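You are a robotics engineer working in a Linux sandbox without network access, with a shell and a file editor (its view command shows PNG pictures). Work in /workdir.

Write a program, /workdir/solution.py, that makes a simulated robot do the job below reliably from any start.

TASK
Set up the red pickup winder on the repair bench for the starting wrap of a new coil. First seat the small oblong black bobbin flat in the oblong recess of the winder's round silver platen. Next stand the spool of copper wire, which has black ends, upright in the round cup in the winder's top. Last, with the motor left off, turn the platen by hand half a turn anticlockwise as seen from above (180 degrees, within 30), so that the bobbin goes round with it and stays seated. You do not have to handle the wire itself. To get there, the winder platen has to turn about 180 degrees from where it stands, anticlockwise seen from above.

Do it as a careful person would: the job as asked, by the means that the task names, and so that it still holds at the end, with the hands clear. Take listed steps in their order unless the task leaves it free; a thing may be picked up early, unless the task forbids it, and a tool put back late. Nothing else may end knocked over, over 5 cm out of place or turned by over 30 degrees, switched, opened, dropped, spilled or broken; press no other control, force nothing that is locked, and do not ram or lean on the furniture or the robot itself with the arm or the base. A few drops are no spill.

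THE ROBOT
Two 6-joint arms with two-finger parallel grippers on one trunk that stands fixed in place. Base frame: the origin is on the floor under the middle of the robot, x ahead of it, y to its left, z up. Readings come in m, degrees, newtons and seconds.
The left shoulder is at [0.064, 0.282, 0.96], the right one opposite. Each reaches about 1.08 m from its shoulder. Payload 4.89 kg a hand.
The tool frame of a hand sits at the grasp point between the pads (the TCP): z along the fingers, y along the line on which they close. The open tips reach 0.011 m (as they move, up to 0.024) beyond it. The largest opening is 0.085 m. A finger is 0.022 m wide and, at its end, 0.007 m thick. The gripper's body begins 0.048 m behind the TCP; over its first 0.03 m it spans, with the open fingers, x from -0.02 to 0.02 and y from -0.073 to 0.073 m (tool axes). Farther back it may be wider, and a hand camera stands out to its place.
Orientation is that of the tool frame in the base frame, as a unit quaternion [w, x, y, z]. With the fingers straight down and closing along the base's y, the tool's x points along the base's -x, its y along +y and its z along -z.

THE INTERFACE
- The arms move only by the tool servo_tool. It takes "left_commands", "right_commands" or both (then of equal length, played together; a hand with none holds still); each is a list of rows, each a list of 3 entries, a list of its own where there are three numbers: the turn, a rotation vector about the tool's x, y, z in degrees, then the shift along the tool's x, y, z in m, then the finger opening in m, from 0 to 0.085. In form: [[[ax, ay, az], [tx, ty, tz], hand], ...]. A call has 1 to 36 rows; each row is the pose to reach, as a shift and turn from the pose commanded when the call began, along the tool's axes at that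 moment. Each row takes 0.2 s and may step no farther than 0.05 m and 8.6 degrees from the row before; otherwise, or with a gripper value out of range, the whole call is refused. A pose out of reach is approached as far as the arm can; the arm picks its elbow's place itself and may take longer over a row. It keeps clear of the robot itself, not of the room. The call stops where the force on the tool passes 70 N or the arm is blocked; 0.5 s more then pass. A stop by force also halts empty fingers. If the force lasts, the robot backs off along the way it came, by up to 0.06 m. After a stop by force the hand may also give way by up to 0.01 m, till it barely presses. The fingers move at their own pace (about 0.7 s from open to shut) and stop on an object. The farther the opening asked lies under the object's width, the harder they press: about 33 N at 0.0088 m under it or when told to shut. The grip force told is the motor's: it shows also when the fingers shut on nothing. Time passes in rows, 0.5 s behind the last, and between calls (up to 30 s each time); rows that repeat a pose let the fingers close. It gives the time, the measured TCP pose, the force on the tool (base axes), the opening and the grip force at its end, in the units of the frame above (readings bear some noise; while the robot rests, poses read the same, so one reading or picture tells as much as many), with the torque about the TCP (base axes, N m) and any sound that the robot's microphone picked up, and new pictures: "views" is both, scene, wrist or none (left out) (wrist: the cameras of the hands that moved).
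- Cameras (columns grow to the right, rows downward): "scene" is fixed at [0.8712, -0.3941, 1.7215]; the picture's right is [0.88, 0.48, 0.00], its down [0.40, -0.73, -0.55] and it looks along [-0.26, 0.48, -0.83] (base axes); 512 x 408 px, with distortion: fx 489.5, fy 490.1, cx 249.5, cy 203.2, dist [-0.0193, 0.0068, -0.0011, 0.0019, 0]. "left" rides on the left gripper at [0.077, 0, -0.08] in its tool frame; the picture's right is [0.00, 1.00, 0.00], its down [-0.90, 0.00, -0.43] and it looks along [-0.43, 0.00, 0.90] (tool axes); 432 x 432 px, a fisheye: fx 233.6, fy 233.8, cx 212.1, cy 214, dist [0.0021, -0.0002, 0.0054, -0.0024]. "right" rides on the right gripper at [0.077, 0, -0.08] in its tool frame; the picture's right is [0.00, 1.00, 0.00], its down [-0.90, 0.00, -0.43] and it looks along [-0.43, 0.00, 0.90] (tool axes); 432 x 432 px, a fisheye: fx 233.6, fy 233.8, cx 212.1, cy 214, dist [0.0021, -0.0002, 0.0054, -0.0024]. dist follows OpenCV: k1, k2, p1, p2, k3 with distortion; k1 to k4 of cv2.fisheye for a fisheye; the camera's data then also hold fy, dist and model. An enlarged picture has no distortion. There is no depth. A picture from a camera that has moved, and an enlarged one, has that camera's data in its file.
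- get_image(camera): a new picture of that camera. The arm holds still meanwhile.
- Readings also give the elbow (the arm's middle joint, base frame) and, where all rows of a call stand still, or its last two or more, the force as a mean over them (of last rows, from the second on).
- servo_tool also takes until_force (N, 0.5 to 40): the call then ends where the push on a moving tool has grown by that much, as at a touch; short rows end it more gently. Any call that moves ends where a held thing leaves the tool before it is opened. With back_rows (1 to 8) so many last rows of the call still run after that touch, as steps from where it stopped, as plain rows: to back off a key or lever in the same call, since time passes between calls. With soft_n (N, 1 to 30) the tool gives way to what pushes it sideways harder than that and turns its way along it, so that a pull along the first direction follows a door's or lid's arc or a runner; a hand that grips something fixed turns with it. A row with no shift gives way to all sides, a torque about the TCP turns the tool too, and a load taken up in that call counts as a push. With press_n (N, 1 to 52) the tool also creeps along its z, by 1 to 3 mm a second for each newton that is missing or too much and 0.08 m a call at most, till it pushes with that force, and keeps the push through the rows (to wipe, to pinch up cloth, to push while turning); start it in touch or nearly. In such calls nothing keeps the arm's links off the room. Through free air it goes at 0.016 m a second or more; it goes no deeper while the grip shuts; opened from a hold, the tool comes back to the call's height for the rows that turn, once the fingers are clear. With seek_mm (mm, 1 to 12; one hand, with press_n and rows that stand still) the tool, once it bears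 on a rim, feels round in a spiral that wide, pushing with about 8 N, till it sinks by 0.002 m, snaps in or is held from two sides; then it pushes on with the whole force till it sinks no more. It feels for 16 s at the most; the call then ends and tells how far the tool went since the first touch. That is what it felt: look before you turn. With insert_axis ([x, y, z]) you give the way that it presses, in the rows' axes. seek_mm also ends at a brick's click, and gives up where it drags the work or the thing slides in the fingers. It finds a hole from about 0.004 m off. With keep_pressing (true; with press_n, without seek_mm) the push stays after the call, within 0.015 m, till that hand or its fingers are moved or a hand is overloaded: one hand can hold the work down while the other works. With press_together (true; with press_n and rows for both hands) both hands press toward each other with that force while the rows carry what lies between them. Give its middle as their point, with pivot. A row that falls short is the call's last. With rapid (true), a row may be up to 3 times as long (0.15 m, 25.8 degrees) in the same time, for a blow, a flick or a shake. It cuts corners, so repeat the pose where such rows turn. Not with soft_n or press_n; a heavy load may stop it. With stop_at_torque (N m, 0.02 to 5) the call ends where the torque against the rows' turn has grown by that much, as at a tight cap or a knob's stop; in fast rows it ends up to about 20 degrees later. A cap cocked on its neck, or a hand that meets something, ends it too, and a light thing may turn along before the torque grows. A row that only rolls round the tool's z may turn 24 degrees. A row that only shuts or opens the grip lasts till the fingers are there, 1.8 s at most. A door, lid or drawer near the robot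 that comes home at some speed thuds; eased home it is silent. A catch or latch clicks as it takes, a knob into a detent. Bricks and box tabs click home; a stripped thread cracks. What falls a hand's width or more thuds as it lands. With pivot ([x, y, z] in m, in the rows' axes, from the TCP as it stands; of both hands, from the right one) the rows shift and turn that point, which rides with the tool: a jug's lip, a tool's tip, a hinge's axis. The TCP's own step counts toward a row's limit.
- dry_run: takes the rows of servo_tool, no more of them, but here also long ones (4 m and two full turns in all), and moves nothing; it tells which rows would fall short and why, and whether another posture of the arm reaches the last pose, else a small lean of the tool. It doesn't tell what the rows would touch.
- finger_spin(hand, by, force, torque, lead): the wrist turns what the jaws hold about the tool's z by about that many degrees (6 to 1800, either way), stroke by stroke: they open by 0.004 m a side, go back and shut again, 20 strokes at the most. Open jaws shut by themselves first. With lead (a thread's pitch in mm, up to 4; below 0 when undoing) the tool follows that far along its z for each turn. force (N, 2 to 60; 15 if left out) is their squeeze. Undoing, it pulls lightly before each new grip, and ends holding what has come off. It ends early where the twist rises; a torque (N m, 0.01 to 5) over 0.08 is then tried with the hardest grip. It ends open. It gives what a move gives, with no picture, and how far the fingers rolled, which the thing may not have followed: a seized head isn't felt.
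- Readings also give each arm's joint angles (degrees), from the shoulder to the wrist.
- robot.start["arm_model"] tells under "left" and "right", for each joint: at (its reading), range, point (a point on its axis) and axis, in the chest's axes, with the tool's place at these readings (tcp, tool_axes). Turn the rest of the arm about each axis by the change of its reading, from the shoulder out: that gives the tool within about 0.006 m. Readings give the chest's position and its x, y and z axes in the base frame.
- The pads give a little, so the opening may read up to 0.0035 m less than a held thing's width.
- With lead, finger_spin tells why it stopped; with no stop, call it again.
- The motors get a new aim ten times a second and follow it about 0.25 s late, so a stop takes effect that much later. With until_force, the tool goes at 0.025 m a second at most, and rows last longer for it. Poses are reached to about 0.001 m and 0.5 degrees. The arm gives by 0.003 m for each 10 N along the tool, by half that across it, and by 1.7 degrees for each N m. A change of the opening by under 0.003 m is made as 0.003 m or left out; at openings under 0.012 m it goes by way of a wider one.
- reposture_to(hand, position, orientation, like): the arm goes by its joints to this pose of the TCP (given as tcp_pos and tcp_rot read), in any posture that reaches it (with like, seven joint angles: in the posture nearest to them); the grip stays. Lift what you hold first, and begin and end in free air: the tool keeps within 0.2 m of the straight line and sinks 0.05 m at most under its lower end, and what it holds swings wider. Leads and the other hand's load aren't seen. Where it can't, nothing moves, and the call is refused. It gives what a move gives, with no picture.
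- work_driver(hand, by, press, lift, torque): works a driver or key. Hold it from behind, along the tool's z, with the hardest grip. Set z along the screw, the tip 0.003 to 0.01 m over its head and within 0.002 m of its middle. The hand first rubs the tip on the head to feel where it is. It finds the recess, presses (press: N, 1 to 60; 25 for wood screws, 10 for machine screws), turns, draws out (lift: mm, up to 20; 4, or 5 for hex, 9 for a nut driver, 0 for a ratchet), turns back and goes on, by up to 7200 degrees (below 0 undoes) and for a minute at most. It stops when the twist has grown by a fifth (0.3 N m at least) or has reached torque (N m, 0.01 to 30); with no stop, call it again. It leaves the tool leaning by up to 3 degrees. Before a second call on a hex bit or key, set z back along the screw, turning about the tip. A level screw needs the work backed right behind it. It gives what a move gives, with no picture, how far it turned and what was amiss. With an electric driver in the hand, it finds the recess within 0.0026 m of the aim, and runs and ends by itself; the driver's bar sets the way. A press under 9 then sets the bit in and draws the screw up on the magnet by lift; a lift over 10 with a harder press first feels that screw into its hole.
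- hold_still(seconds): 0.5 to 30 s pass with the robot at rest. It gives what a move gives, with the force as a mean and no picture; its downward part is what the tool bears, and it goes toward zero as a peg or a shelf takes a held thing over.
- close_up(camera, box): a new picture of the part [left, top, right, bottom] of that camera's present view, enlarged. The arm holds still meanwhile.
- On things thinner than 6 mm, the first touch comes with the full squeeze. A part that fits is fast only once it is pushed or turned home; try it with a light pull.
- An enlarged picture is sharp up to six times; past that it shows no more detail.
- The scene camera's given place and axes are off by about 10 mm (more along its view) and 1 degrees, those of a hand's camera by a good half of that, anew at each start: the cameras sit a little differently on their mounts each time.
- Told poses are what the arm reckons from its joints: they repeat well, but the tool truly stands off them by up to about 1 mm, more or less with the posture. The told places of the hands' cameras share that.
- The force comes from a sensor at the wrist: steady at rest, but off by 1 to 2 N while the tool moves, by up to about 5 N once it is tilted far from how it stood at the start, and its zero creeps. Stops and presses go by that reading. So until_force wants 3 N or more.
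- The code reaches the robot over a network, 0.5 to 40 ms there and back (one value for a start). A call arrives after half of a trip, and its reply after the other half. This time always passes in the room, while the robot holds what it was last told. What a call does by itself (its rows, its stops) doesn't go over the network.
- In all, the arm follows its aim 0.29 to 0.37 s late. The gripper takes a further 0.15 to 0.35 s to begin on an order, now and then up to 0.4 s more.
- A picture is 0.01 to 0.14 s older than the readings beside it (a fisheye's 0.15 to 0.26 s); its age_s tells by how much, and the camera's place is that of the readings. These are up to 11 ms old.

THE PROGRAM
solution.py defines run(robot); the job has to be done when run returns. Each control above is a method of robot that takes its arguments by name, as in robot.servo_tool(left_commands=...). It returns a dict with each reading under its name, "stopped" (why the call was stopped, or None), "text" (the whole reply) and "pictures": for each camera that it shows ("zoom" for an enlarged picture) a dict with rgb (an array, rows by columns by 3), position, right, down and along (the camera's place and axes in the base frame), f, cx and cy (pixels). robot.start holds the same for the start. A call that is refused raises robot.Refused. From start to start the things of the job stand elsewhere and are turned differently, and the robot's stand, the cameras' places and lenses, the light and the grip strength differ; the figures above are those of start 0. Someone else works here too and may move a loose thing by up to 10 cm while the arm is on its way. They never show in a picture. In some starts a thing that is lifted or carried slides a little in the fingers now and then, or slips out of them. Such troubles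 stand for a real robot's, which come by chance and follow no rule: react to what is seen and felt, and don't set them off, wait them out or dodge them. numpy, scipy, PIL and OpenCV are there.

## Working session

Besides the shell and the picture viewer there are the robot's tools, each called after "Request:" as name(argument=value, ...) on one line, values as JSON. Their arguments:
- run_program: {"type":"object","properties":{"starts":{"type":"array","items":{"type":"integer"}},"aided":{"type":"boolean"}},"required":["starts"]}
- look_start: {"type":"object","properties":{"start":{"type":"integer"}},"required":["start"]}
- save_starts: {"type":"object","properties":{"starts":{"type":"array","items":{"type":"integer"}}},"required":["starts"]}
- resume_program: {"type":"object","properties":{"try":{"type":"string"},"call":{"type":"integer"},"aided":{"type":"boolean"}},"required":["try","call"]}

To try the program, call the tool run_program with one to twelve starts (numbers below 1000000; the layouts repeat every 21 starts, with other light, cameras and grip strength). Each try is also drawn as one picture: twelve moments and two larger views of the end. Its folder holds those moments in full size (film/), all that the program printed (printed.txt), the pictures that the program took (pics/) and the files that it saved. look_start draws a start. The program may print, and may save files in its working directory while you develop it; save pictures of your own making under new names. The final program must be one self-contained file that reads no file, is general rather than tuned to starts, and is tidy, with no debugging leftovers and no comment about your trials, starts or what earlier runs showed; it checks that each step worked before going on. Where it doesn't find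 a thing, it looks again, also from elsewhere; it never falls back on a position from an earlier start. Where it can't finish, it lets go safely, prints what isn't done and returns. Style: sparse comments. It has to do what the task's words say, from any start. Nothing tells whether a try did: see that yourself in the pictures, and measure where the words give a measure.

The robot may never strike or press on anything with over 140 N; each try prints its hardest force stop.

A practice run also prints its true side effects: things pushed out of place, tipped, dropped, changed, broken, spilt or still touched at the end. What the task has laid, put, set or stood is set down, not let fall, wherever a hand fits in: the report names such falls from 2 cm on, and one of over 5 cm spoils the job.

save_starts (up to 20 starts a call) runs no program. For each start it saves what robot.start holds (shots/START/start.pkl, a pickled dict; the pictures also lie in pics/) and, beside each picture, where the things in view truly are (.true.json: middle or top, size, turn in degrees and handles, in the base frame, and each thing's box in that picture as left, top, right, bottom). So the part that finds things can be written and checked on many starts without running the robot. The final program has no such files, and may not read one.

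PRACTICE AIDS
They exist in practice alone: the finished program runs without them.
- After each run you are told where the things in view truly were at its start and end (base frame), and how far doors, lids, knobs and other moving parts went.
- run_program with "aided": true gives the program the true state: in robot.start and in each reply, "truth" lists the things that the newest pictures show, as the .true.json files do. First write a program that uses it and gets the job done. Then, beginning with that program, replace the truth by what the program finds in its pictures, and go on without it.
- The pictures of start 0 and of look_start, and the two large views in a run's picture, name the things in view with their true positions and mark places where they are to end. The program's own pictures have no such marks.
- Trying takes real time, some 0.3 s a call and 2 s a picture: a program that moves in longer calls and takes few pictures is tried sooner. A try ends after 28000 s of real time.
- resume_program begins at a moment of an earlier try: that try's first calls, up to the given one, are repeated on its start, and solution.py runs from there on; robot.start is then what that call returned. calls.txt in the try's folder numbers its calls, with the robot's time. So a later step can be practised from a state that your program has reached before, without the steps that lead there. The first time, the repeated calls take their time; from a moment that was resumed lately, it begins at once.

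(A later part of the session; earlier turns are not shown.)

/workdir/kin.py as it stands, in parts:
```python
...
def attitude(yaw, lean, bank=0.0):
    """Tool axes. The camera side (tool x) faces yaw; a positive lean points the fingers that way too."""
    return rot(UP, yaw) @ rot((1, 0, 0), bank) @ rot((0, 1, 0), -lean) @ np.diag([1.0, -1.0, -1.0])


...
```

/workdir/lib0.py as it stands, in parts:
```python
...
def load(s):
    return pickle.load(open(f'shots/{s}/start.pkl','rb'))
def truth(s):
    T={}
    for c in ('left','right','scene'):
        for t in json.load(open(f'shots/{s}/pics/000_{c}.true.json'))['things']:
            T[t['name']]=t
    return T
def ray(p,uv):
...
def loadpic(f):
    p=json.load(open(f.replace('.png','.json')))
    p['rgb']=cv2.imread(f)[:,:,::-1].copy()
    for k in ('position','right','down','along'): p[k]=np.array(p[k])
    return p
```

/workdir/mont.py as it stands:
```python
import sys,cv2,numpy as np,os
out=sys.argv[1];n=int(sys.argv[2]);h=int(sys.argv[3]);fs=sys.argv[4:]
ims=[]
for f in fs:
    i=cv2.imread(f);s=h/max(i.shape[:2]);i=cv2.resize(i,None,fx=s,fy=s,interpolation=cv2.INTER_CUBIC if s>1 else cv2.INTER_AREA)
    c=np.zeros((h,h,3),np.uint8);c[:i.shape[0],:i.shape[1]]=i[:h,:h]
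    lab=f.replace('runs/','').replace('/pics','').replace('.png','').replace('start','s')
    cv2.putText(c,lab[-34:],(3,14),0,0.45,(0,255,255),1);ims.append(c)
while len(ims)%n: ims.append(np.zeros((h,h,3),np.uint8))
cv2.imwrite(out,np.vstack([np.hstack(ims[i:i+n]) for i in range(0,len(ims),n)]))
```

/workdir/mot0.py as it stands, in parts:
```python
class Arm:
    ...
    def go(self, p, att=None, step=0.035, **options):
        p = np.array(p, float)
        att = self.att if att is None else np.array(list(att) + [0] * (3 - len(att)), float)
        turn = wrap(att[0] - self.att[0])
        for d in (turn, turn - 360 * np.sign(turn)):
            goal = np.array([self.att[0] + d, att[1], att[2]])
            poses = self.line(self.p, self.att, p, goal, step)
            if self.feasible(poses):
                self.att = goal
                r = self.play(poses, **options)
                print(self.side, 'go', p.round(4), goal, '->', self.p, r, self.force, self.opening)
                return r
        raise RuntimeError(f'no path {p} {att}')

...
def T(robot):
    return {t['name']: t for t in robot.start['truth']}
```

View /workdir/runs/005_start3/film.png

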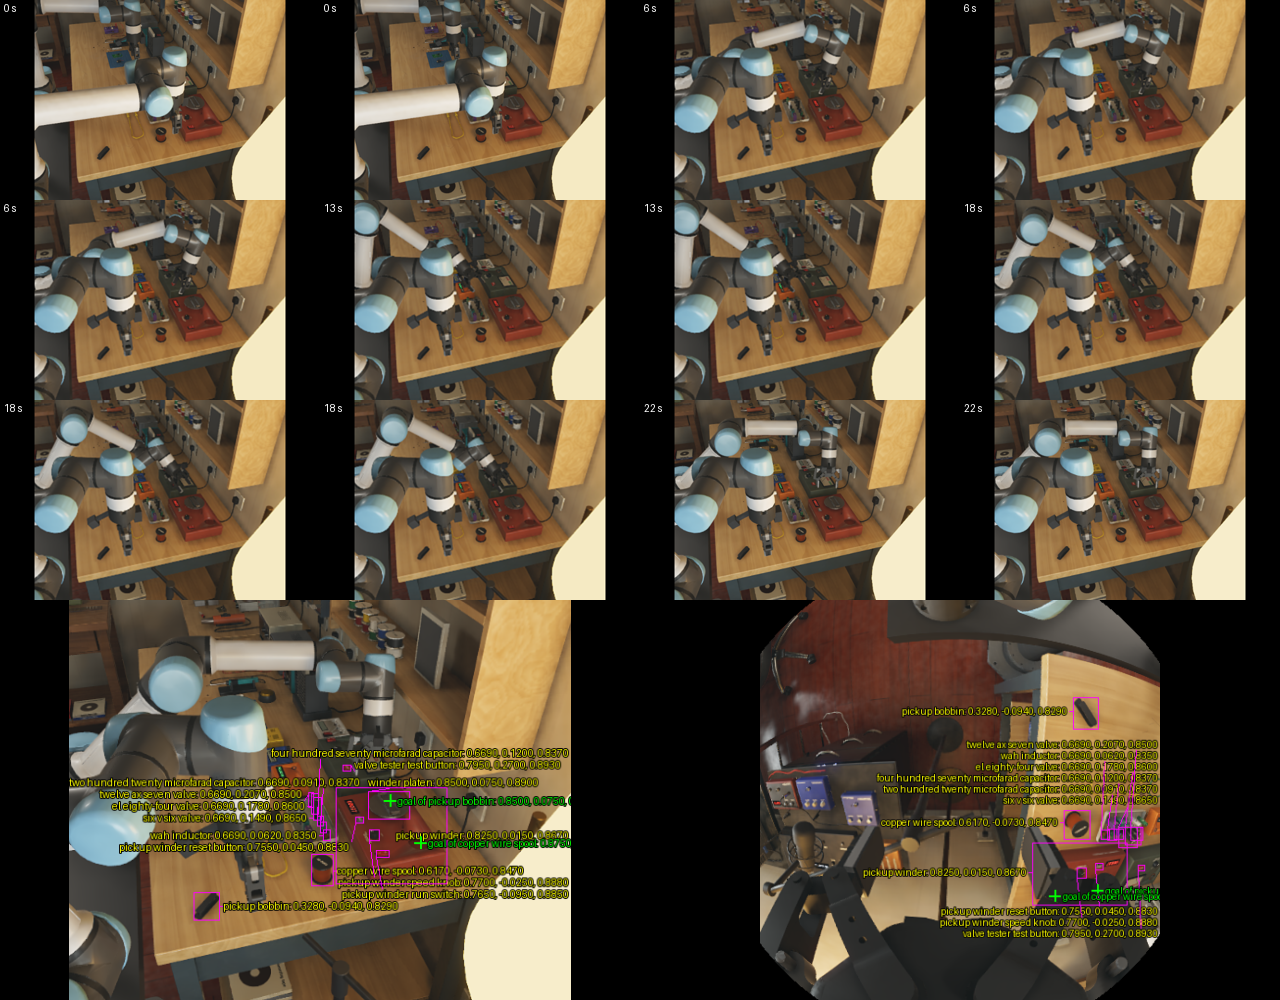

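```bash
cd /workdir; cat runs/005_start3/calls.txt | tr '\n' ';'; python3 mont.py pics/a.png 2 800 runs/005_start3/film/0[67]_*.png runs/005_start3/film/1[01]_*.png; ls runs/005_start3/film
```

```text
1 2.3 s servo_tool;2 4.4 s servo_tool;3 6.0 s servo_tool;4 8.3 s servo_tool;5 10.7 s servo_tool;6 12.8 s servo_tool;7 15.1 s servo_tool;8 15.1 s close_up;9 16.2 s servo_tool;10 16.3 s close_up;11 18.4 s servo_tool;12 18.4 s close_up;13 22.3 s servo_tool;14 22.3 s close_up;00_0s.png
01_0s.png
02_6s.png
03_6s.png
04_6s.png
05_13s.png
06_13s.png
07_18s.png
08_18s.png
09_18s.png
10_22s.png
11_22s.png
```

View /workdir/pics/a.png

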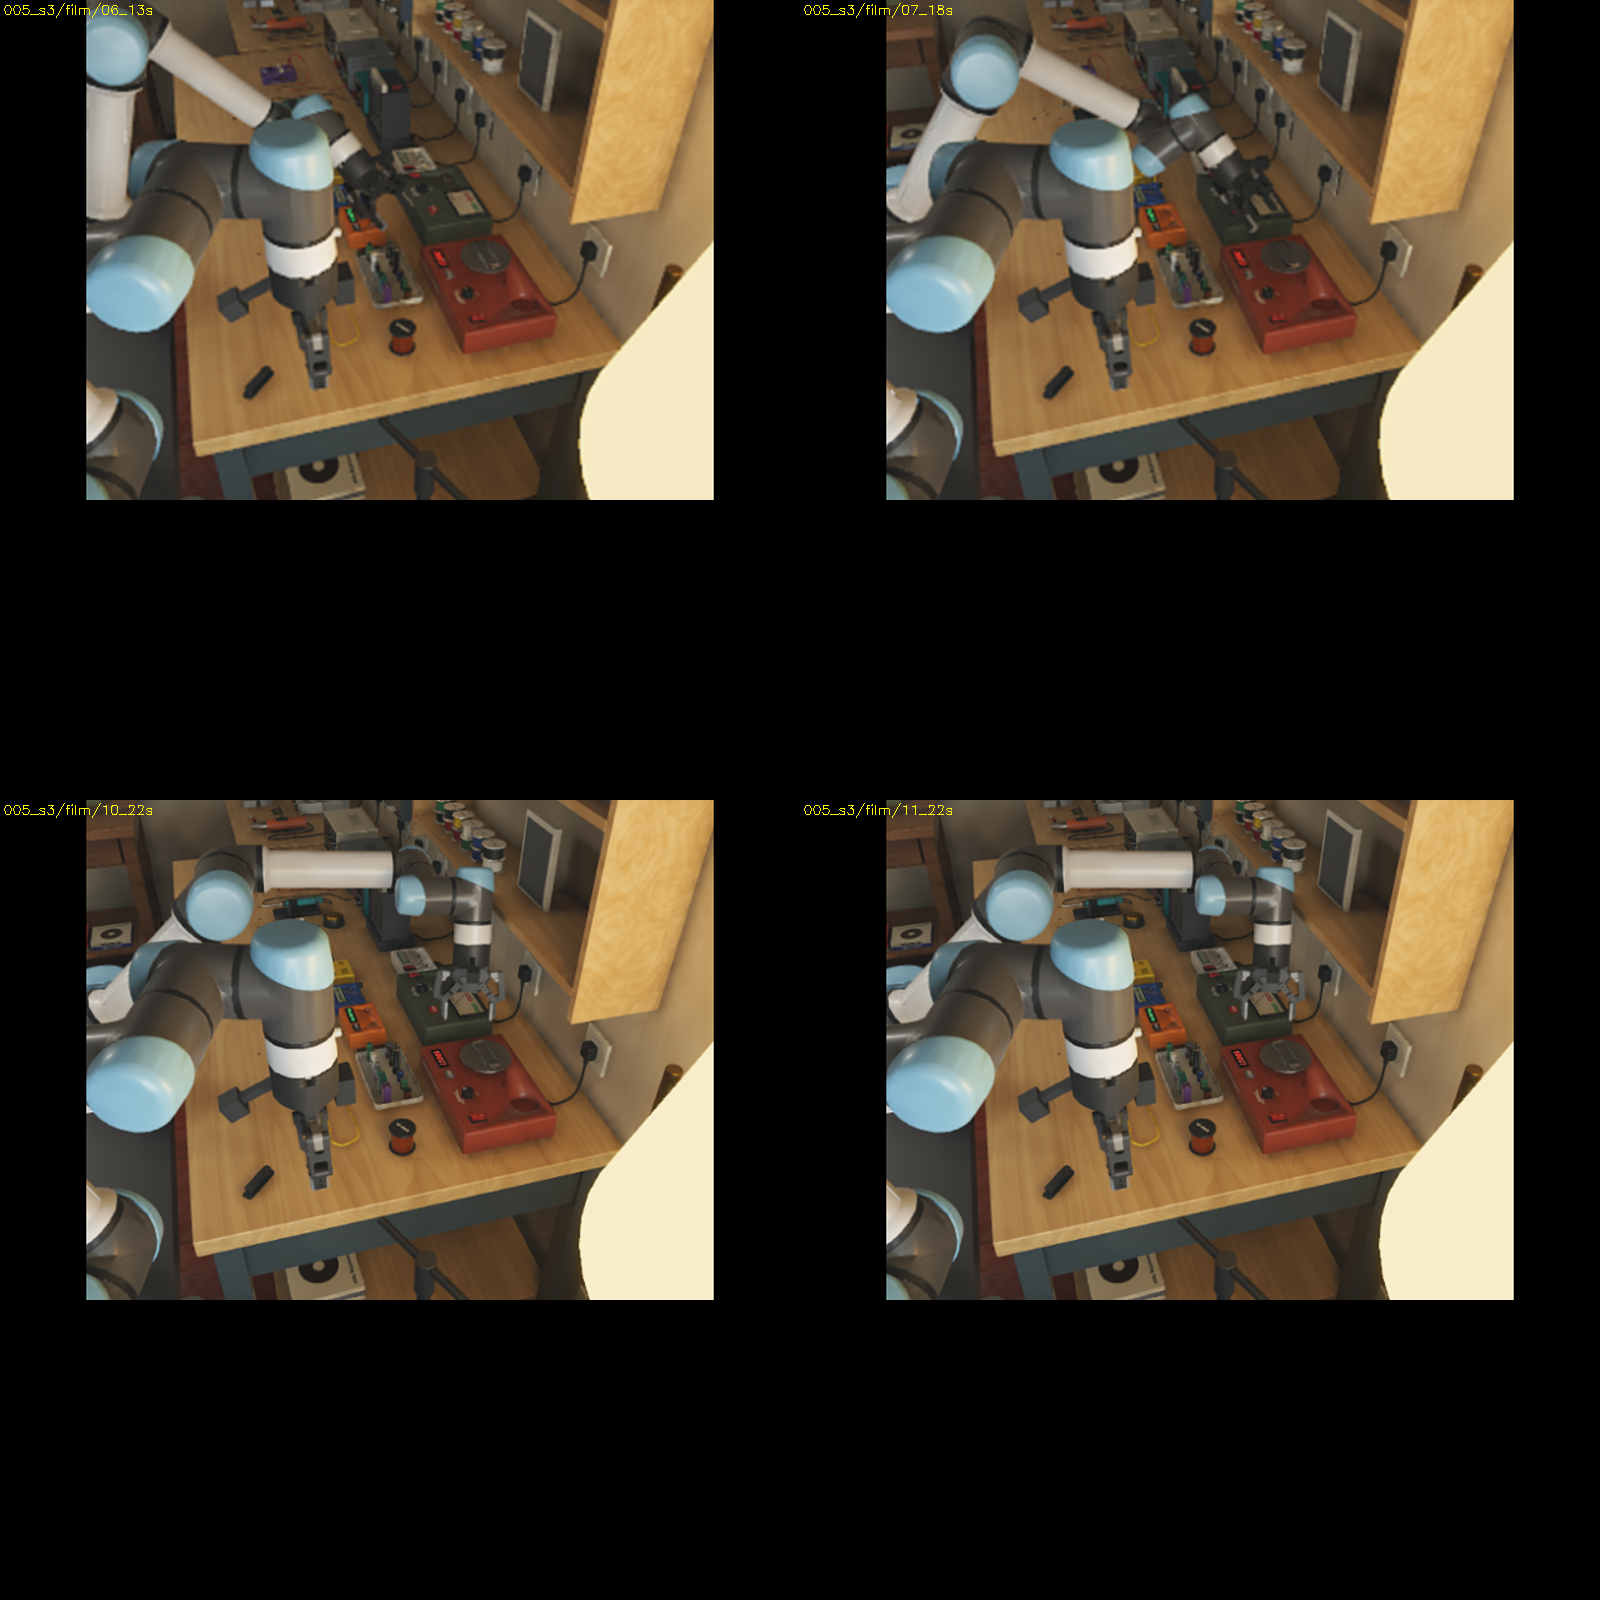

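```bash
cd /workdir; cat > ov.py <<'E'
from lib0 import *
def proj(p,X):
    X=np.array(X,float).reshape(-1,3)-p['position']
    c=np.stack([X@p['right'],X@p['down'],X@p['along']],1)
    K=np.array([[p['f'],0,p['cx']],[0,p.get('fy',p['f']),p['cy']],[0,0,1]])
    m=p.get('model')
    if m=='fisheye': return cv2.fisheye.projectPoints(c[None],np.zeros(3),np.zeros(3),K,np.array(p['dist'],float))[0].reshape(-1,2)
    return cv2.projectPoints(c,np.zeros(3),np.zeros(3),K,np.array(p['dist'],float) if m else None)[0].reshape(-1,2)
def draw(im,p,X,s,col=(0,255,0),closed=False):
    uv=(proj(p,X)+0.5)*s-0.5
    cv2.polylines(im,[np.round(uv*16).astype(np.int32)],closed,col,1,cv2.LINE_AA,4)
def big(p,s): return cv2.resize(p['rgb'][:,:,::-1],None,fx=s,fy=s,interpolation=cv2.INTER_CUBIC)
E
python3 -c "
from ov import *
ims=[]
for s in (3,13,16,20):
    p=load(s)['pictures']['scene'];c=np.array(truth(s)['winder platen recess']['top']);c[2]=0
    im=big(p,2)
    for z,col in ((1.15,(0,255,0)),(1.17,(255,0,0))):
        draw(im,p,[c+[0.04,y,z] for y in np.linspace(-0.235,0.5,20)],2,col)
    draw(im,p,[c+[0.04,-0.235,z] for z in np.linspace(1.135,1.4,20)],2,(0,0,255))
    ims.append(im)
cv2.imwrite('pics/a.png',np.vstack([np.hstack(ims[:2]),np.hstack(ims[2:])]))
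"
python3 -c "
from lib0 import *
np.set_printoptions(precision=3,suppress=True)
p=load(3)['pictures']['scene']
def onY(u,v,y=-0.4):
    uv=((u-86)/628*512,v/500*408);d=ray(p,uv)[0];o=p['position'];return o+d*(y-o[1])/d[1]-[0.4,-0.4,1.2]
for n,uv in dict(tip=(320,387),cam1=(219,295),cam2=(234,322),cam3=(249,312),box1=(354,268),box2=(355,302),ringL=(265,250),ringR=(336,250),capL=(250,150),capR=(332,160),captop=(290,122)).items(): print(n,onY(*uv))
"

```

```text
tip [ 0.002  0.    -0.073]
cam1 [-0.097  0.     0.11 ]
cam2 [-0.087  0.     0.067]
cam3 [-0.069  0.     0.078]
box1 [0.054 0.    0.114]
box2 [0.053 0.    0.062]
ringL [-0.041  0.     0.16 ]
ringR [0.035 0.    0.144]
capL [-0.041  0.     0.28 ]
capR [0.037 0.    0.257]
captop [-0.001  0.     0.304]
```

View /workdir/pics/a.png

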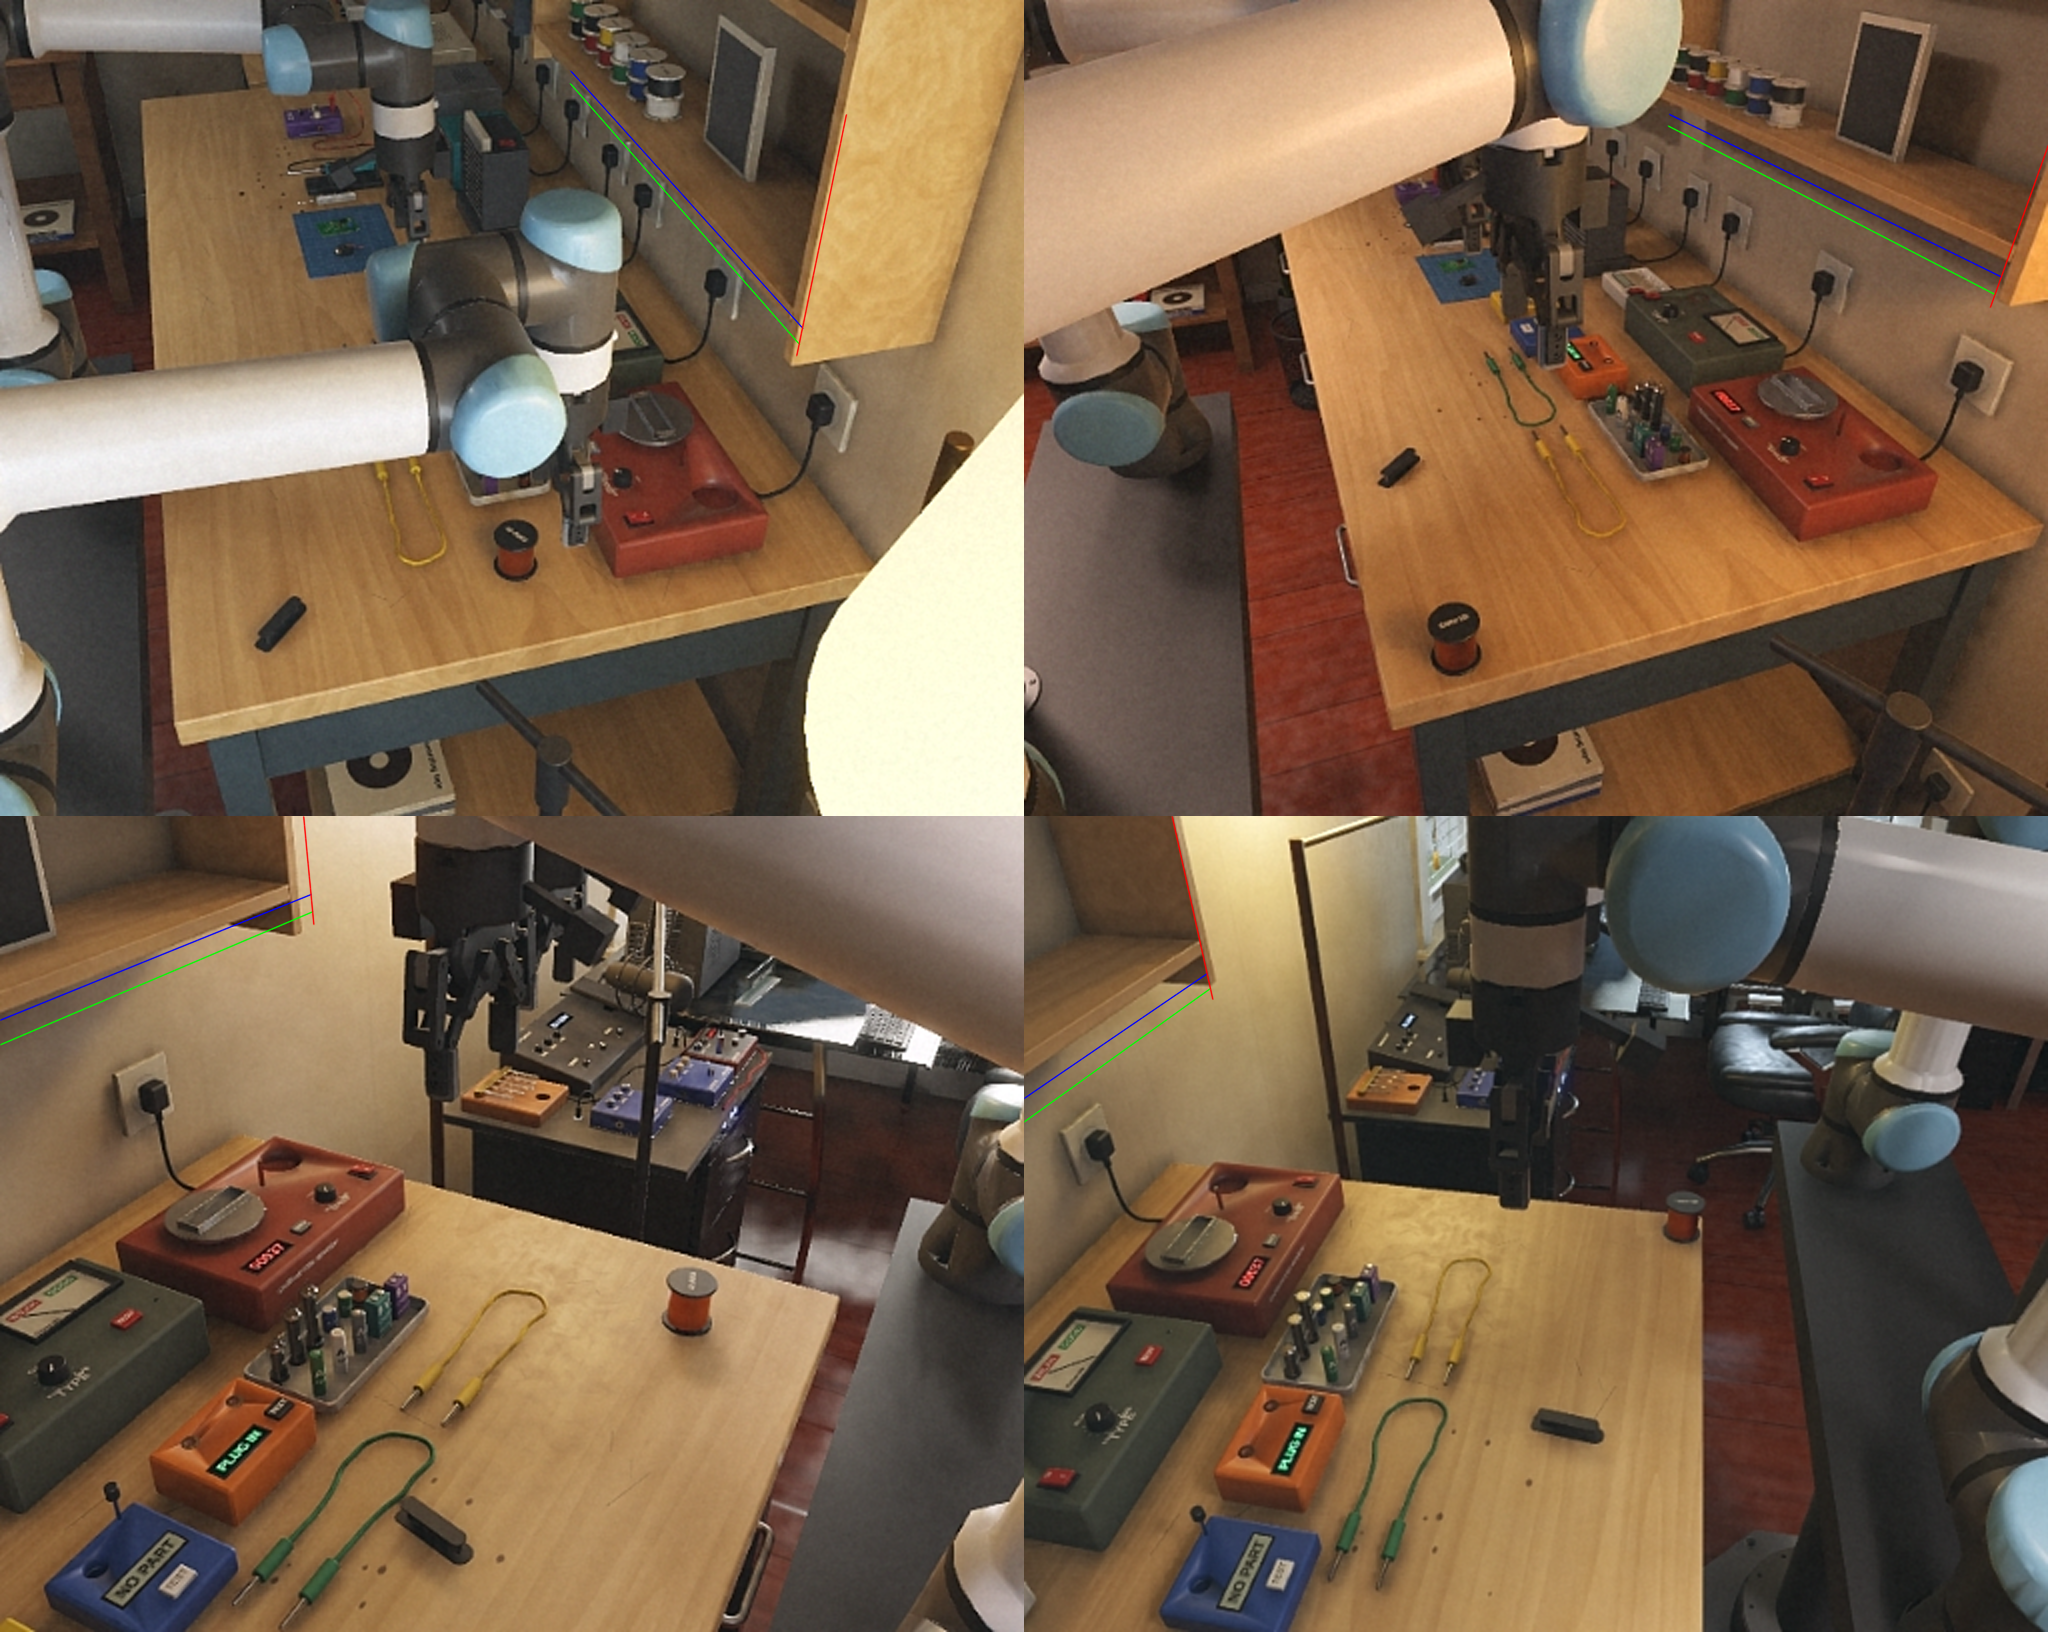

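```bash
cd /workdir; cat > cal0.py <<'E'
from ov import *
from scipy.optimize import least_squares
from scipy.spatial.transform import Rotation as Ro
import glob,sys,itertools
np.set_printoptions(precision=3,suppress=True,linewidth=200)
def frame(p): return np.stack([p['right'],p['down'],p['along']],1)
def fix(p,x):
    F=frame(p);q=dict(p);q['position']=p['position']+F@x[:3];G=F@Ro.from_rotvec(x[3:]).as_matrix()
    q['right'],q['down'],q['along']=G.T;return q
def ortho(p,c,half,res,z):
    n=int(2*half/res);g=(np.arange(n)-(n-1)/2)*res
    X,Y=np.meshgrid(c[0]+g,c[1]+g,indexing='ij')
    W=np.stack([X.ravel(),Y.ravel(),np.full(X.size,z)],1)
    uv=proj(p,W).reshape(n,n,2).astype(np.float32)
    return cv2.remap(p['rgb'],uv[...,0],uv[...,1],cv2.INTER_CUBIC),uv
def calib(pics,c,verbose=True):
    sift=cv2.SIFT_create(contrastThreshold=0.02)
    fs=[]
    for p in pics:
        im,uv=ortho(p,c,0.22,0.0007,0.86)
        g=cv2.cvtColor(im,cv2.COLOR_RGB2GRAY)
        m=((np.hypot(uv[...,0]-216,uv[...,1]-216)<200)&((uv[...,1]<245)|((abs(uv[...,0]-216)<60)&(uv[...,1]<350)))).astype(np.uint8)
        g=cv2.createCLAHE(2.0,(4,4)).apply(g)
        k,d=sift.detectAndCompute(g,m)
        pt=np.array([a.pt for a in k],np.float32)
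        px=cv2.remap(uv,pt[:,:1],pt[:,1:],cv2.INTER_LINEAR)[:,0]
        fs.append((pt,d,ray(p,px)@frame(p),np.array([a.angle for a in k])))
    M=[]
    for i,j in itertools.combinations(range(len(pics)),2):
        a,b=fs[i],fs[j]
        for m,n in cv2.BFMatcher().knnMatch(a[1],b[1],k=2):
            if m.distance<0.75*n.distance and np.linalg.norm(a[0][m.queryIdx]-b[0][m.trainIdx])<70:
                M.append((i,j,*a[2][m.queryIdx],*b[2][m.trainIdx]))
    M=np.array(M);I,J=M[:,0].astype(int),M[:,1].astype(int)
    F=np.array([frame(p) for p in pics]);O=np.array([p['position'] for p in pics])
    def res(x,prior=True):
        o=O+F@x[:3];G=F@Ro.from_rotvec(x[3:]).as_matrix()
        d1=np.einsum('nij,nj->ni',G[I],M[:,2:5]);d2=np.einsum('nij,nj->ni',G[J],M[:,5:8])
        b=o[J]-o[I];e=np.einsum('ni,ni->n',b,np.cross(d1,d2))
        s=np.sqrt(np.sum(np.cross(b,d1)**2,1)+np.sum(np.cross(b,d2)**2,1))
        return np.r_[e/s*233, x/[.006,.006,.006,.01,.01,.01]*0.3]
    x=np.zeros(6)
    for sc in (3,1,0.4): r=least_squares(res,x,loss='cauchy',f_scale=sc,x_scale=0.01);x=r.x
    e=res(x)[:-6]
    cov=np.linalg.inv(r.jac.T@r.jac)*0.3**2
    if verbose: print(len(M),'inl',(abs(e)<1).sum(),'med',np.median(abs(e)).round(2),'t mm',x[:3]*1000,'rot',np.degrees(x[3:]),'sd',np.sqrt(np.diag(cov))*[1000,1000,1000,57,57,57])
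    return x
if __name__=='__main__':
    fs=sorted(glob.glob('runs/005_start3/pics/*left.png'));print(fs)
    P=[loadpic(f) for f in fs];c=[0.75,0.08]
    x=calib(P[1:9],c);calib(P[1:6],c);calib([P[i] for i in (1,3,5)],c);calib([P[i] for i in (2,4,7,8)],c);calib([P[i] for i in (0,1,4,7)],c);calib(P,c)
    np.save('x3.npy',x)
    cv2.imwrite('pics/a.png',np.vstack([np.hstack([ortho(fix(p,x),c,0.22,0.001,0.88)[0][:,:,::-1] for p in P[k:k+4]]) for k in (1,5)]))
E
python3 cal0.py
```

```text
['runs/005_start3/pics/000_left.png', 'runs/005_start3/pics/002_left.png', 'runs/005_start3/pics/003_left.png', 'runs/005_start3/pics/005_left.png', 'runs/005_start3/pics/006_left.png', 'runs/005_start3/pics/007_left.png', 'runs/005_start3/pics/009_left.png', 'runs/005_start3/pics/011_left.png', 'runs/005_start3/pics/013_left.png', 'runs/005_start3/pics/016_left.png']
1466 inl 936 med 0.55 t mm [-9.427  9.148 -4.079] rot [ 1.179  1.083 -0.479] sd [0.238 0.273 0.359 0.052 0.047 0.036]
697 inl 464 med 0.52 t mm [-12.624   6.355   8.328] rot [0.764 1.878 1.719] sd [0.397 0.688 1.845 0.137 0.07  0.393]
168 inl 133 med 0.23 t mm [-12.317   0.815   7.054] rot [-0.3    1.822  3.287] sd [0.503 1.083 2.567 0.203 0.096 0.625]
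265 inl 195 med 0.41 t mm [-7.618  5.069  0.711] rot [0.159 0.525 0.418] sd [0.406 0.714 1.407 0.14  0.089 0.112]
148 inl 110 med 0.31 t mm [  1.11   -2.965 -32.442] rot [-1.168  0.477 -0.042] sd [1.405 1.071 3.625 0.23  0.119 0.092]
2017 inl 1235 med 0.68 t mm [-10.398   9.813  -2.973] rot [ 1.3    1.302 -0.412] sd [0.219 0.258 0.233 0.05  0.042 0.036]
```

View /workdir/pics/a.png

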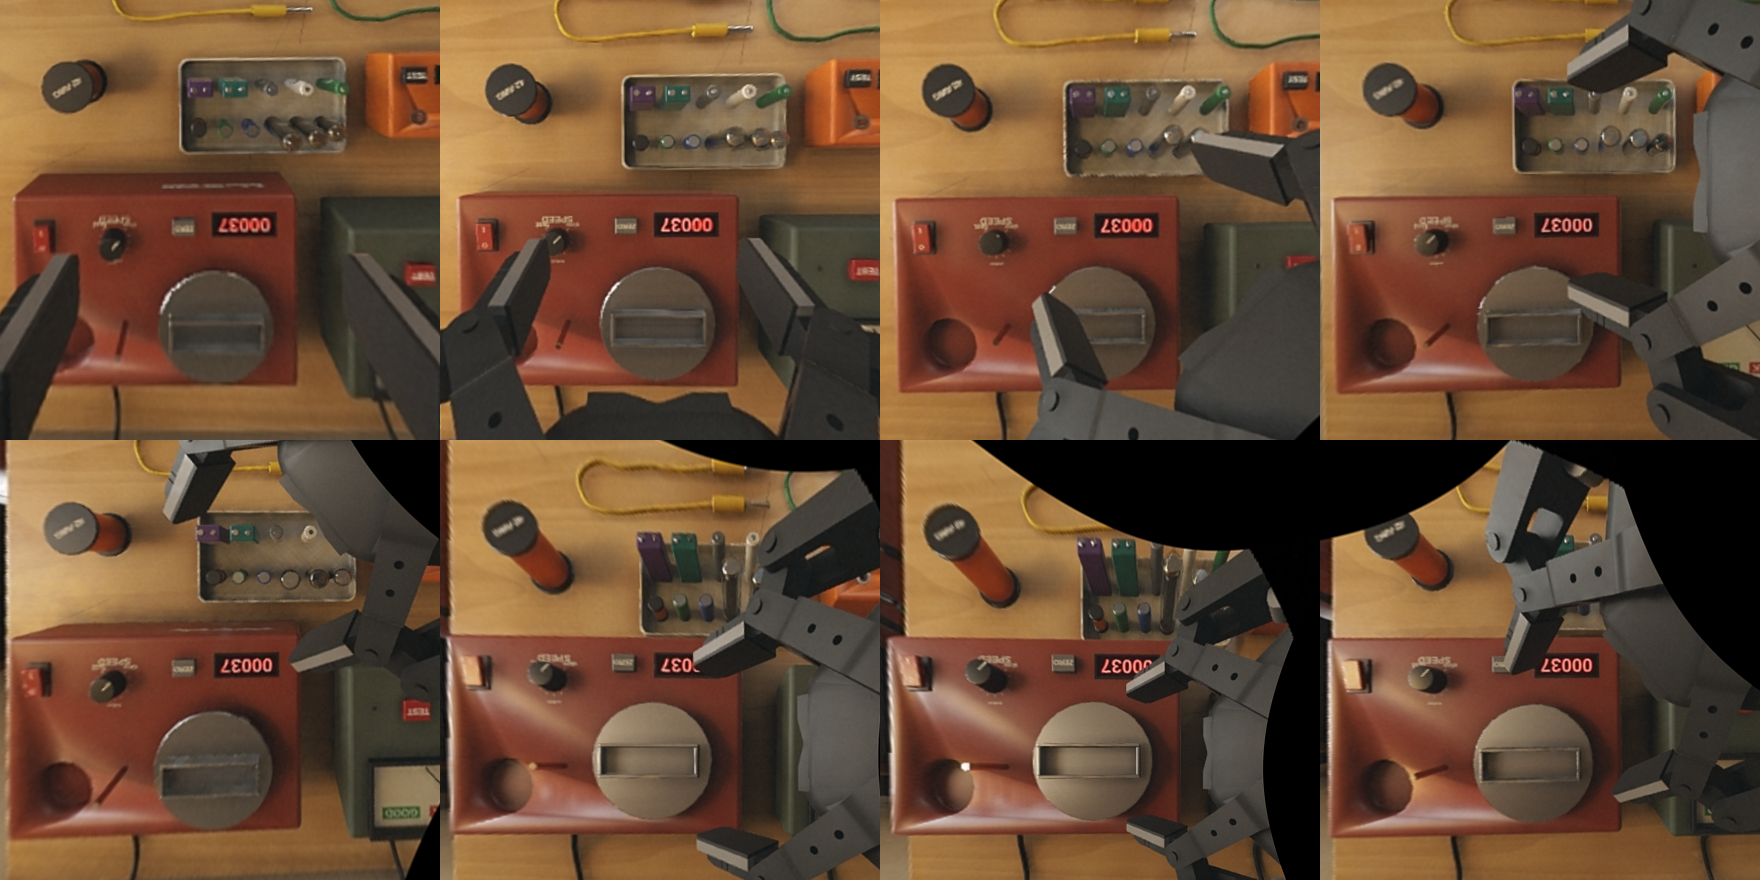

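```bash
cd /workdir; sed -i 's/r = self.play(poses, \*\*options)/r = self.play(poses + poses[-1:] * 3, **options)/' mot0.py; cat > ex.py <<'E'
import pickle
def run(robot):
    t = T(robot)
    L, R = Arm(robot, 'left'), Arm(robot, 'right')
    P = np.array(t['winder platen recess']['top']); C = np.array(t['winder spool cup']['top'])
    def look(A, target, att, dist, zoom=None):
        M = attitude(*att)
        cam = M @ np.array([0.077, 0, -0.08]); al = M @ np.array([-0.43, 0, 0.903])
        A.go(target - al * dist - cam, att, views='wrist')
        pic = A.reply['pictures'][A.side]
        print('   cam-derived tcp', (pic['position'] - M @ np.array([0.077, 0, -0.08])).round(4), np.degrees(Rotation.from_matrix(M.T@A.R).as_rotvec()).round(2), (M.T@pic['along']).round(4), (M.T@pic['right']).round(4))
        if zoom:
            pic = robot.close_up(camera=A.side, box=zoom)['pictures']['zoom']
            print('   cam-derived tcp', (pic['position'] - M @ np.array([0.077, 0, -0.08])).round(4))
    R.go([0.40, -0.40, 1.2], (180, 0))
    G = P + [-0.13, -0.02, -0.02]
    look(L, G, (180, 0, 0), 0.33)
    look(L, G, (180, 20, 0), 0.26)
    look(L, G, (225, 30, 0), 0.28)
    look(L, G, (270, 40, 0), 0.28)
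    look(L, G, (310, 50, 0), 0.26)
    look(L, P + [-0.03,0,0], (270, 50, 0), 0.2, [130, 130, 300, 300])
    look(L, P, (270, 50, 0), 0.16, [110, 110, 320, 320])
    look(L, P, (310, 45, 0), 0.2, [130, 130, 300, 300])
    look(L, P + [-0.05,0,0], (200, 0, 0), 0.22, [130, 130, 340, 340])
    look(L, P, (180, -20, 0), 0.20, [130, 130, 300, 300])
    look(L, G, (135, 20, 0), 0.28)
    look(L, G, (90, 20, 0), 0.28)
    L.go([0.5,0.45,1.1], (180, 0))
    R.go([0.55, -0.2, 1.15], (180, 0))
    G = P + [-0.13, -0.05, -0.02]
    look(R, G, (180, 0, 0), 0.33)
    look(R, G, (180, 20, 0), 0.26)
    look(R, G, (135, 30, 0), 0.28)
    look(R, G, (90, 40, 0), 0.28)
    look(R, G, (50, 50, 0), 0.26)
    look(R, C, (45, 40, 0), 0.21, [150, 150, 280, 280])
    look(R, C, (45, 40, 0), 0.16, [130, 130, 300, 300])
    look(R, C + [-0.05,0,0], (100, 30, 0), 0.2)
    look(R, C + [-0.03,0,0], (180, -20, 0), 0.2, [130, 130, 300, 300])
E
cat kin.py mot0.py ex.py > solution.py
```

```text
(no output)
```

Request:
run_program(starts=[3], aided=true)

```text
start 3: the program crashed; ended at 31 s after 16 calls; force stops 0; side effects: none; picture: runs/006_start3/film.png
truly, at the start (base frame, m): pickup bobbin middle [0.328, -0.094, 0.829], turned 45.0 degrees; winder platen recess top [0.85, 0.075, 0.893], turned -90.0 degrees; copper wire spool middle [0.617, -0.073, 0.847], turned -59.0 degrees; winder spool cup top [0.875, -0.075, 0.865], turned -90.0 degrees; winder platen middle [0.85, 0.075, 0.89], turned to -0.0 degrees (shut 0.0, open 360.0); cable tester test button middle [0.608, 0.282, 0.868], slid to -0.0 (shut 0.0, open 0.002); rechargeable aa cell middle [0.621, 0.207, 0.848], turned -90.0 degrees; cable tester middle [0.63, 0.32, 0.842], turned -90.0 degrees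; rechargeable aa cell middle [0.621, 0.171, 0.848], turned -90.0 degrees; el eighty-four valve middle [0.669, 0.178, 0.86], turned -90.0 degrees; twelve ax seven valve middle [0.669, 0.207, 0.85], turned -90.0 degrees; green patch cable middle [0.512, 0.289, 0.823]; six v six valve middle [0.669, 0.149, 0.865], turned -90.0 degrees; alkaline aa cell middle [0.621, 0.135, 0.848], turned -90.0 degrees; component tester clamp lever middle [0.655, 0.435, 0.88], turned to 0.0 degrees (shut 0.0, open 70.0); yellow patch cable first jack middle [0.535, 0.16, 0.827], turned -1.0 degrees
truly, at the end (base frame, m): pickup bobbin middle [0.328, -0.094, 0.829], turned 45.0 degrees; winder platen recess top [0.85, 0.075, 0.893], turned -90.0 degrees; copper wire spool middle [0.617, -0.073, 0.847], turned -59.0 degrees; winder spool cup top [0.875, -0.075, 0.865], turned -90.0 degrees; winder platen middle [0.85, 0.075, 0.89], turned to -0.0 degrees (shut 0.0, open 360.0); pickup winder reset button middle [0.755, 0.045, 0.883], slid to -0.0 (shut 0.0, open 0.002); pickup winder speed knob middle [0.77, -0.025, 0.888], turned to 0.0 degrees (shut 0.0, open 270.0); pickup winder middle [0.825, 0.015, 0.867], turned -90.0 degrees; six v six valve middle [0.669, 0.149, 0.865], turned -90.0 degrees; pickup winder run switch middle [0.765, -0.095, 0.885], turned to -7.0 degrees (shut -7.0, open 7.0); two hundred twenty microfarad capacitor middle [0.669, 0.091, 0.837], turned -90.0 degrees; wah inductor middle [0.669, 0.062, 0.835], turned -90.0 degrees; four hundred seventy microfarad capacitor middle [0.669, 0.12, 0.837], turned -90.0 degrees; el eighty-four valve middle [0.669, 0.178, 0.86], turned -90.0 degrees; valve tester test button middle [0.795, 0.27, 0.893], slid to -0.0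 (shut 0.0, open 0.002); nine volt battery middle [0.621, 0.063, 0.846], turned -90.0 degrees
truly, parts that move: winder platen turns from 0 (shut) to 360 (open) degrees: -0 at the start, -0 to -0 on the way, -0 at the end; cable tester test button slides from 0 (shut) to 2 (open) mm: -0 at the start, -0 to -0 on the way, -0 at the end; component tester clamp lever turns from 0 (shut) to 70 (open) degrees: 0 at the start, 0 to 0 on the way, 0 at the end; pickup winder reset button slides from 0 (shut) to 2 (open) mm: -0 at the start, -0 to -0 on the way, -0 at the end; pickup winder speed knob turns from 0 (shut) to 270 (open) degrees: 0 at the start, 0 to 0 on the way, 0 at the end; pickup winder run switch turns from -7 (shut) to 7 (open) degrees: -7 at the start, -7 to -7 on the way, -7 at the end; valve tester test button slides from 0 (shut) to 2 (open) mm: -0 at the start, -0 to -0 on the way, -0 at the end
547 0.0907 1.0448] [ 0.03  0.24 -0.05] [-4.277e-01 -1.000e-04  9.040e-01] [-2.e-04  1.e+00  0.e+00]
left go [0.72   0.1329 1.0333] [270.  40.   0.] -> [0.7205 0.1329 1.0326] None [-1.7 -1.7 -0.2] 0.0852
   cam-derived tcp [0.7207 0.1339 1.0324] [0.05 0.1  0.1 ] [-0.4295 -0.0014  0.903 ] [-1.9e-03  1.0e+00  5.0e-04]
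left go [0.6582 0.1287 0.9991] [310.  50.   0.] -> [0.6586 0.1284 0.999 ] None [-2.2 -1.9 -0.5] 0.0852
   cam-derived tcp [0.659  0.1286 0.999 ] [ 0.26 -0.3   0.2 ] [-0.4348 -0.0055  0.9005] [-0.0044  1.      0.004 ]
left go [0.82   0.1463 0.9646] [270.  50.   0.] -> [0.8198 0.1461 0.9647] None [-2.1 -1.9 -0.6] 0.0852
   cam-derived tcp [0.8207 0.1467 0.9642] [-0.04  0.12 -0.11] [-0.4299  0.0019  0.9029] [ 3.4e-03  1.0e+00 -6.0e-04]
   cam-derived tcp [0.8207 0.1467 0.9642]
left go [0.85   0.1297 0.9282] [270.  50.   0.] -> [0.8499 0.1293 0.9278] None [-2.3 -1.8 -0.8] 0.0852
   cam-derived tcp [0.8499 0.1304 0.9275] [0.19 0.12 0.18] [-0.4287 -0.0036  0.9034] [-0.0029  1.      0.0027]
   cam-derived tcp [0.8499 0.1304 0.9275]
left go [0.8084 0.1246 0.9705] [310.  45.   0.] -> [0.8082 0.1254 0.971 ] None [-2.  -2.  -0.7] 0.0852
   cam-derived tcp [0.8088 0.1261 0.9708] [-0.23 -0.04  0.1 ] [-0.4324  0.001   0.9016] [-0.0019  1.     -0.002 ]
   cam-derived tcp [0.8088 0.1261 0.9709]
left go [0.7835 0.069  1.0117] [200.   0.   0.] -> [0.7839 0.0685 1.0115] None [ 0.   0.  -0.4] 0.0852
   cam-derived tcp [0.7842 0.0688 1.0111] [ 0.02 -0.11 -0.17] [-0.4327  0.0021  0.9016] [ 4.e-03  1.e+00 -4.e-04]
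   cam-derived tcp [0.7842 0.0688 1.0111]
left go [0.8071 0.075  0.9845] [180. -20.   0.] -> [0.8073 0.0748 0.9845] None [-0.9 -0.6  0.3] 0.0852
   cam-derived tcp [0.8076 0.0756 0.9844] [-0.11  0.08  0.02] [-0.4285  0.0017  0.9035] [-4.0e-04  1.0e+00 -2.1e-03]
   cam-derived tcp [0.8076 0.0756 0.9844]
Traceback (most recent call last):
  File "solution.py", line 167, in run
    look(L, G, (135, 20, 0), 0.28)
    ~~~~^^^^^^^^^^^^^^^^^^^^^^^^^^
  File "solution.py", line 149, in look
    A.go(target - al * dist - cam, att, views='wrist')
    ~~~~^^^^^^^^^^^^^^^^^^^^^^^^^^^^^^^^^^^^^^^^^^^^^^
  File "solution.py", line 132, in go
    raise RuntimeError(f'no path {p} {att}')
RuntimeError: no path [0.73296275 0.04203725 1.05026015] [135.  20.   0.]
```

```bash
cd /workdir; sed -i 's/005_start3/006_start3/' cal0.py; python3 cal0.py; grep -A1 "left go" runs/006_start3/printed.txt | head -8
```

```text
['runs/006_start3/pics/000_left.png', 'runs/006_start3/pics/002_left.png', 'runs/006_start3/pics/004_left.png', 'runs/006_start3/pics/005_left.png', 'runs/006_start3/pics/007_left.png', 'runs/006_start3/pics/008_left.png', 'runs/006_start3/pics/010_left.png', 'runs/006_start3/pics/012_left.png', 'runs/006_start3/pics/014_left.png', 'runs/006_start3/pics/017_left.png', 'runs/006_start3/pics/020_left.png']
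1550 inl 1208 med 0.26 t mm [-5.26   2.858 -4.024] rot [-0.14   0.226 -0.29 ] sd [0.172 0.29  0.282 0.056 0.034 0.039]
756 inl 609 med 0.21 t mm [-5.46   3.834 -4.168] rot [0.052 0.246 0.086] sd [0.245 0.455 1.232 0.087 0.046 0.242]
174 inl 152 med 0.17 t mm [-5.975  3.235 -2.526] rot [-0.059  0.351  0.397] sd [0.5   0.824 2.703 0.155 0.096 0.418]
287 inl 205 med 0.24 t mm [-4.929  3.737 -1.7  ] rot [-0.005  0.108 -0.302] sd [0.355 0.834 0.854 0.17  0.073 0.136]
138 inl 109 med 0.16 t mm [-5.825  3.015 -2.21 ] rot [-0.06   0.205 -0.333] sd [1.444 1.044 1.819 0.205 0.13  0.098]
2605 inl 2054 med 0.25 t mm [-5.094  3.548 -3.441] rot [-0.011  0.188 -0.346] sd [0.091 0.101 0.084 0.022 0.018 0.02 ]
left go [0.6551 0.055  1.091 ] [180.   0.   0.] -> [0.6547 0.0549 1.0907] None [-0.2  0.4  0.1] 0.0852
   cam-derived tcp [0.6554 0.0555 1.0901] [ 0.  0. -0.] [-4.309e-01  7.000e-04  9.024e-01] [ 2.e-04  1.e+00 -5.e-04]
left go [0.7402 0.055  1.0303] [180.  20.   0.] -> [0.7404 0.0554 1.0304] None [0.5 0.3 0.2] 0.0852
   cam-derived tcp [0.7405 0.056  1.0299] [ 0.   -0.08 -0.  ] [-0.4319  0.0011  0.902 ] [ 5.e-04  1.e+00 -1.e-03]
left go [0.7545 0.0895 1.0444] [225.  30.   0.] -> [0.7541 0.0894 1.0453] None [-0.1 -1.  -0.4] 0.0852
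   cam-derived tcp [0.7547 0.0907 1.0448] [ 0.03  0.24 -0.05] [-4.277e-01 -1.000e-04  9.040e-01] [-2.e-04  1.e+00  0.e+00]
left go [0.72   0.1329 1.0333] [270.  40.   0.] -> [0.7205 0.1329 1.0326] None [-1.7 -1.7 -0.2] 0.0852
   cam-derived tcp [0.7207 0.1339 1.0324] [0.05 0.1  0.1 ] [-0.4295 -0.0014  0.903 ] [-1.9e-03  1.0e+00  5.0e-04]
```

```bash
cd /workdir; cat > geo.py <<'E'
from cal0 import *
P=[loadpic(f) for f in sorted(glob.glob('runs/006_start3/pics/*left.png'))]
x=calib(P,[0.75,0.08])
Z=[fix(loadpic(f),x) for f in sorted(glob.glob('runs/006_start3/pics/*zoom.png'))]
c=np.array([0.85,0.075,0]);a=np.linspace(0,2*np.pi,90)
circ=lambda r,z:c+np.stack([r*np.cos(a),r*np.sin(a),0*a+z],1)
rect=lambda w,l,z:c+np.array([[w,l,z],[w,-l,z],[-w,-l,z],[-w,l,z]])
ims=[]
for p in Z[1:]:
    s=2.3;im=big(p,s)
    draw(im,p,circ(0.055,0.893),s)
    draw(im,p,circ(0.055,0.887),s,(255,0,0))
    draw(im,p,rect(0.0125,0.0415,0.893),s,(0,0,255),True)
    draw(im,p,rect(0.0155,0.0445,0.902),s,(0,255,255),True)
    ims.append(im)
cv2.imwrite('pics/a.png',np.vstack([np.hstack(ims[:2]),np.hstack(ims[2:])]))
E
python3 geo.py
```

```text
2605 inl 2054 med 0.25 t mm [-5.094  3.548 -3.441] rot [-0.011  0.188 -0.346] sd [0.091 0.101 0.084 0.022 0.018 0.02 ]
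```

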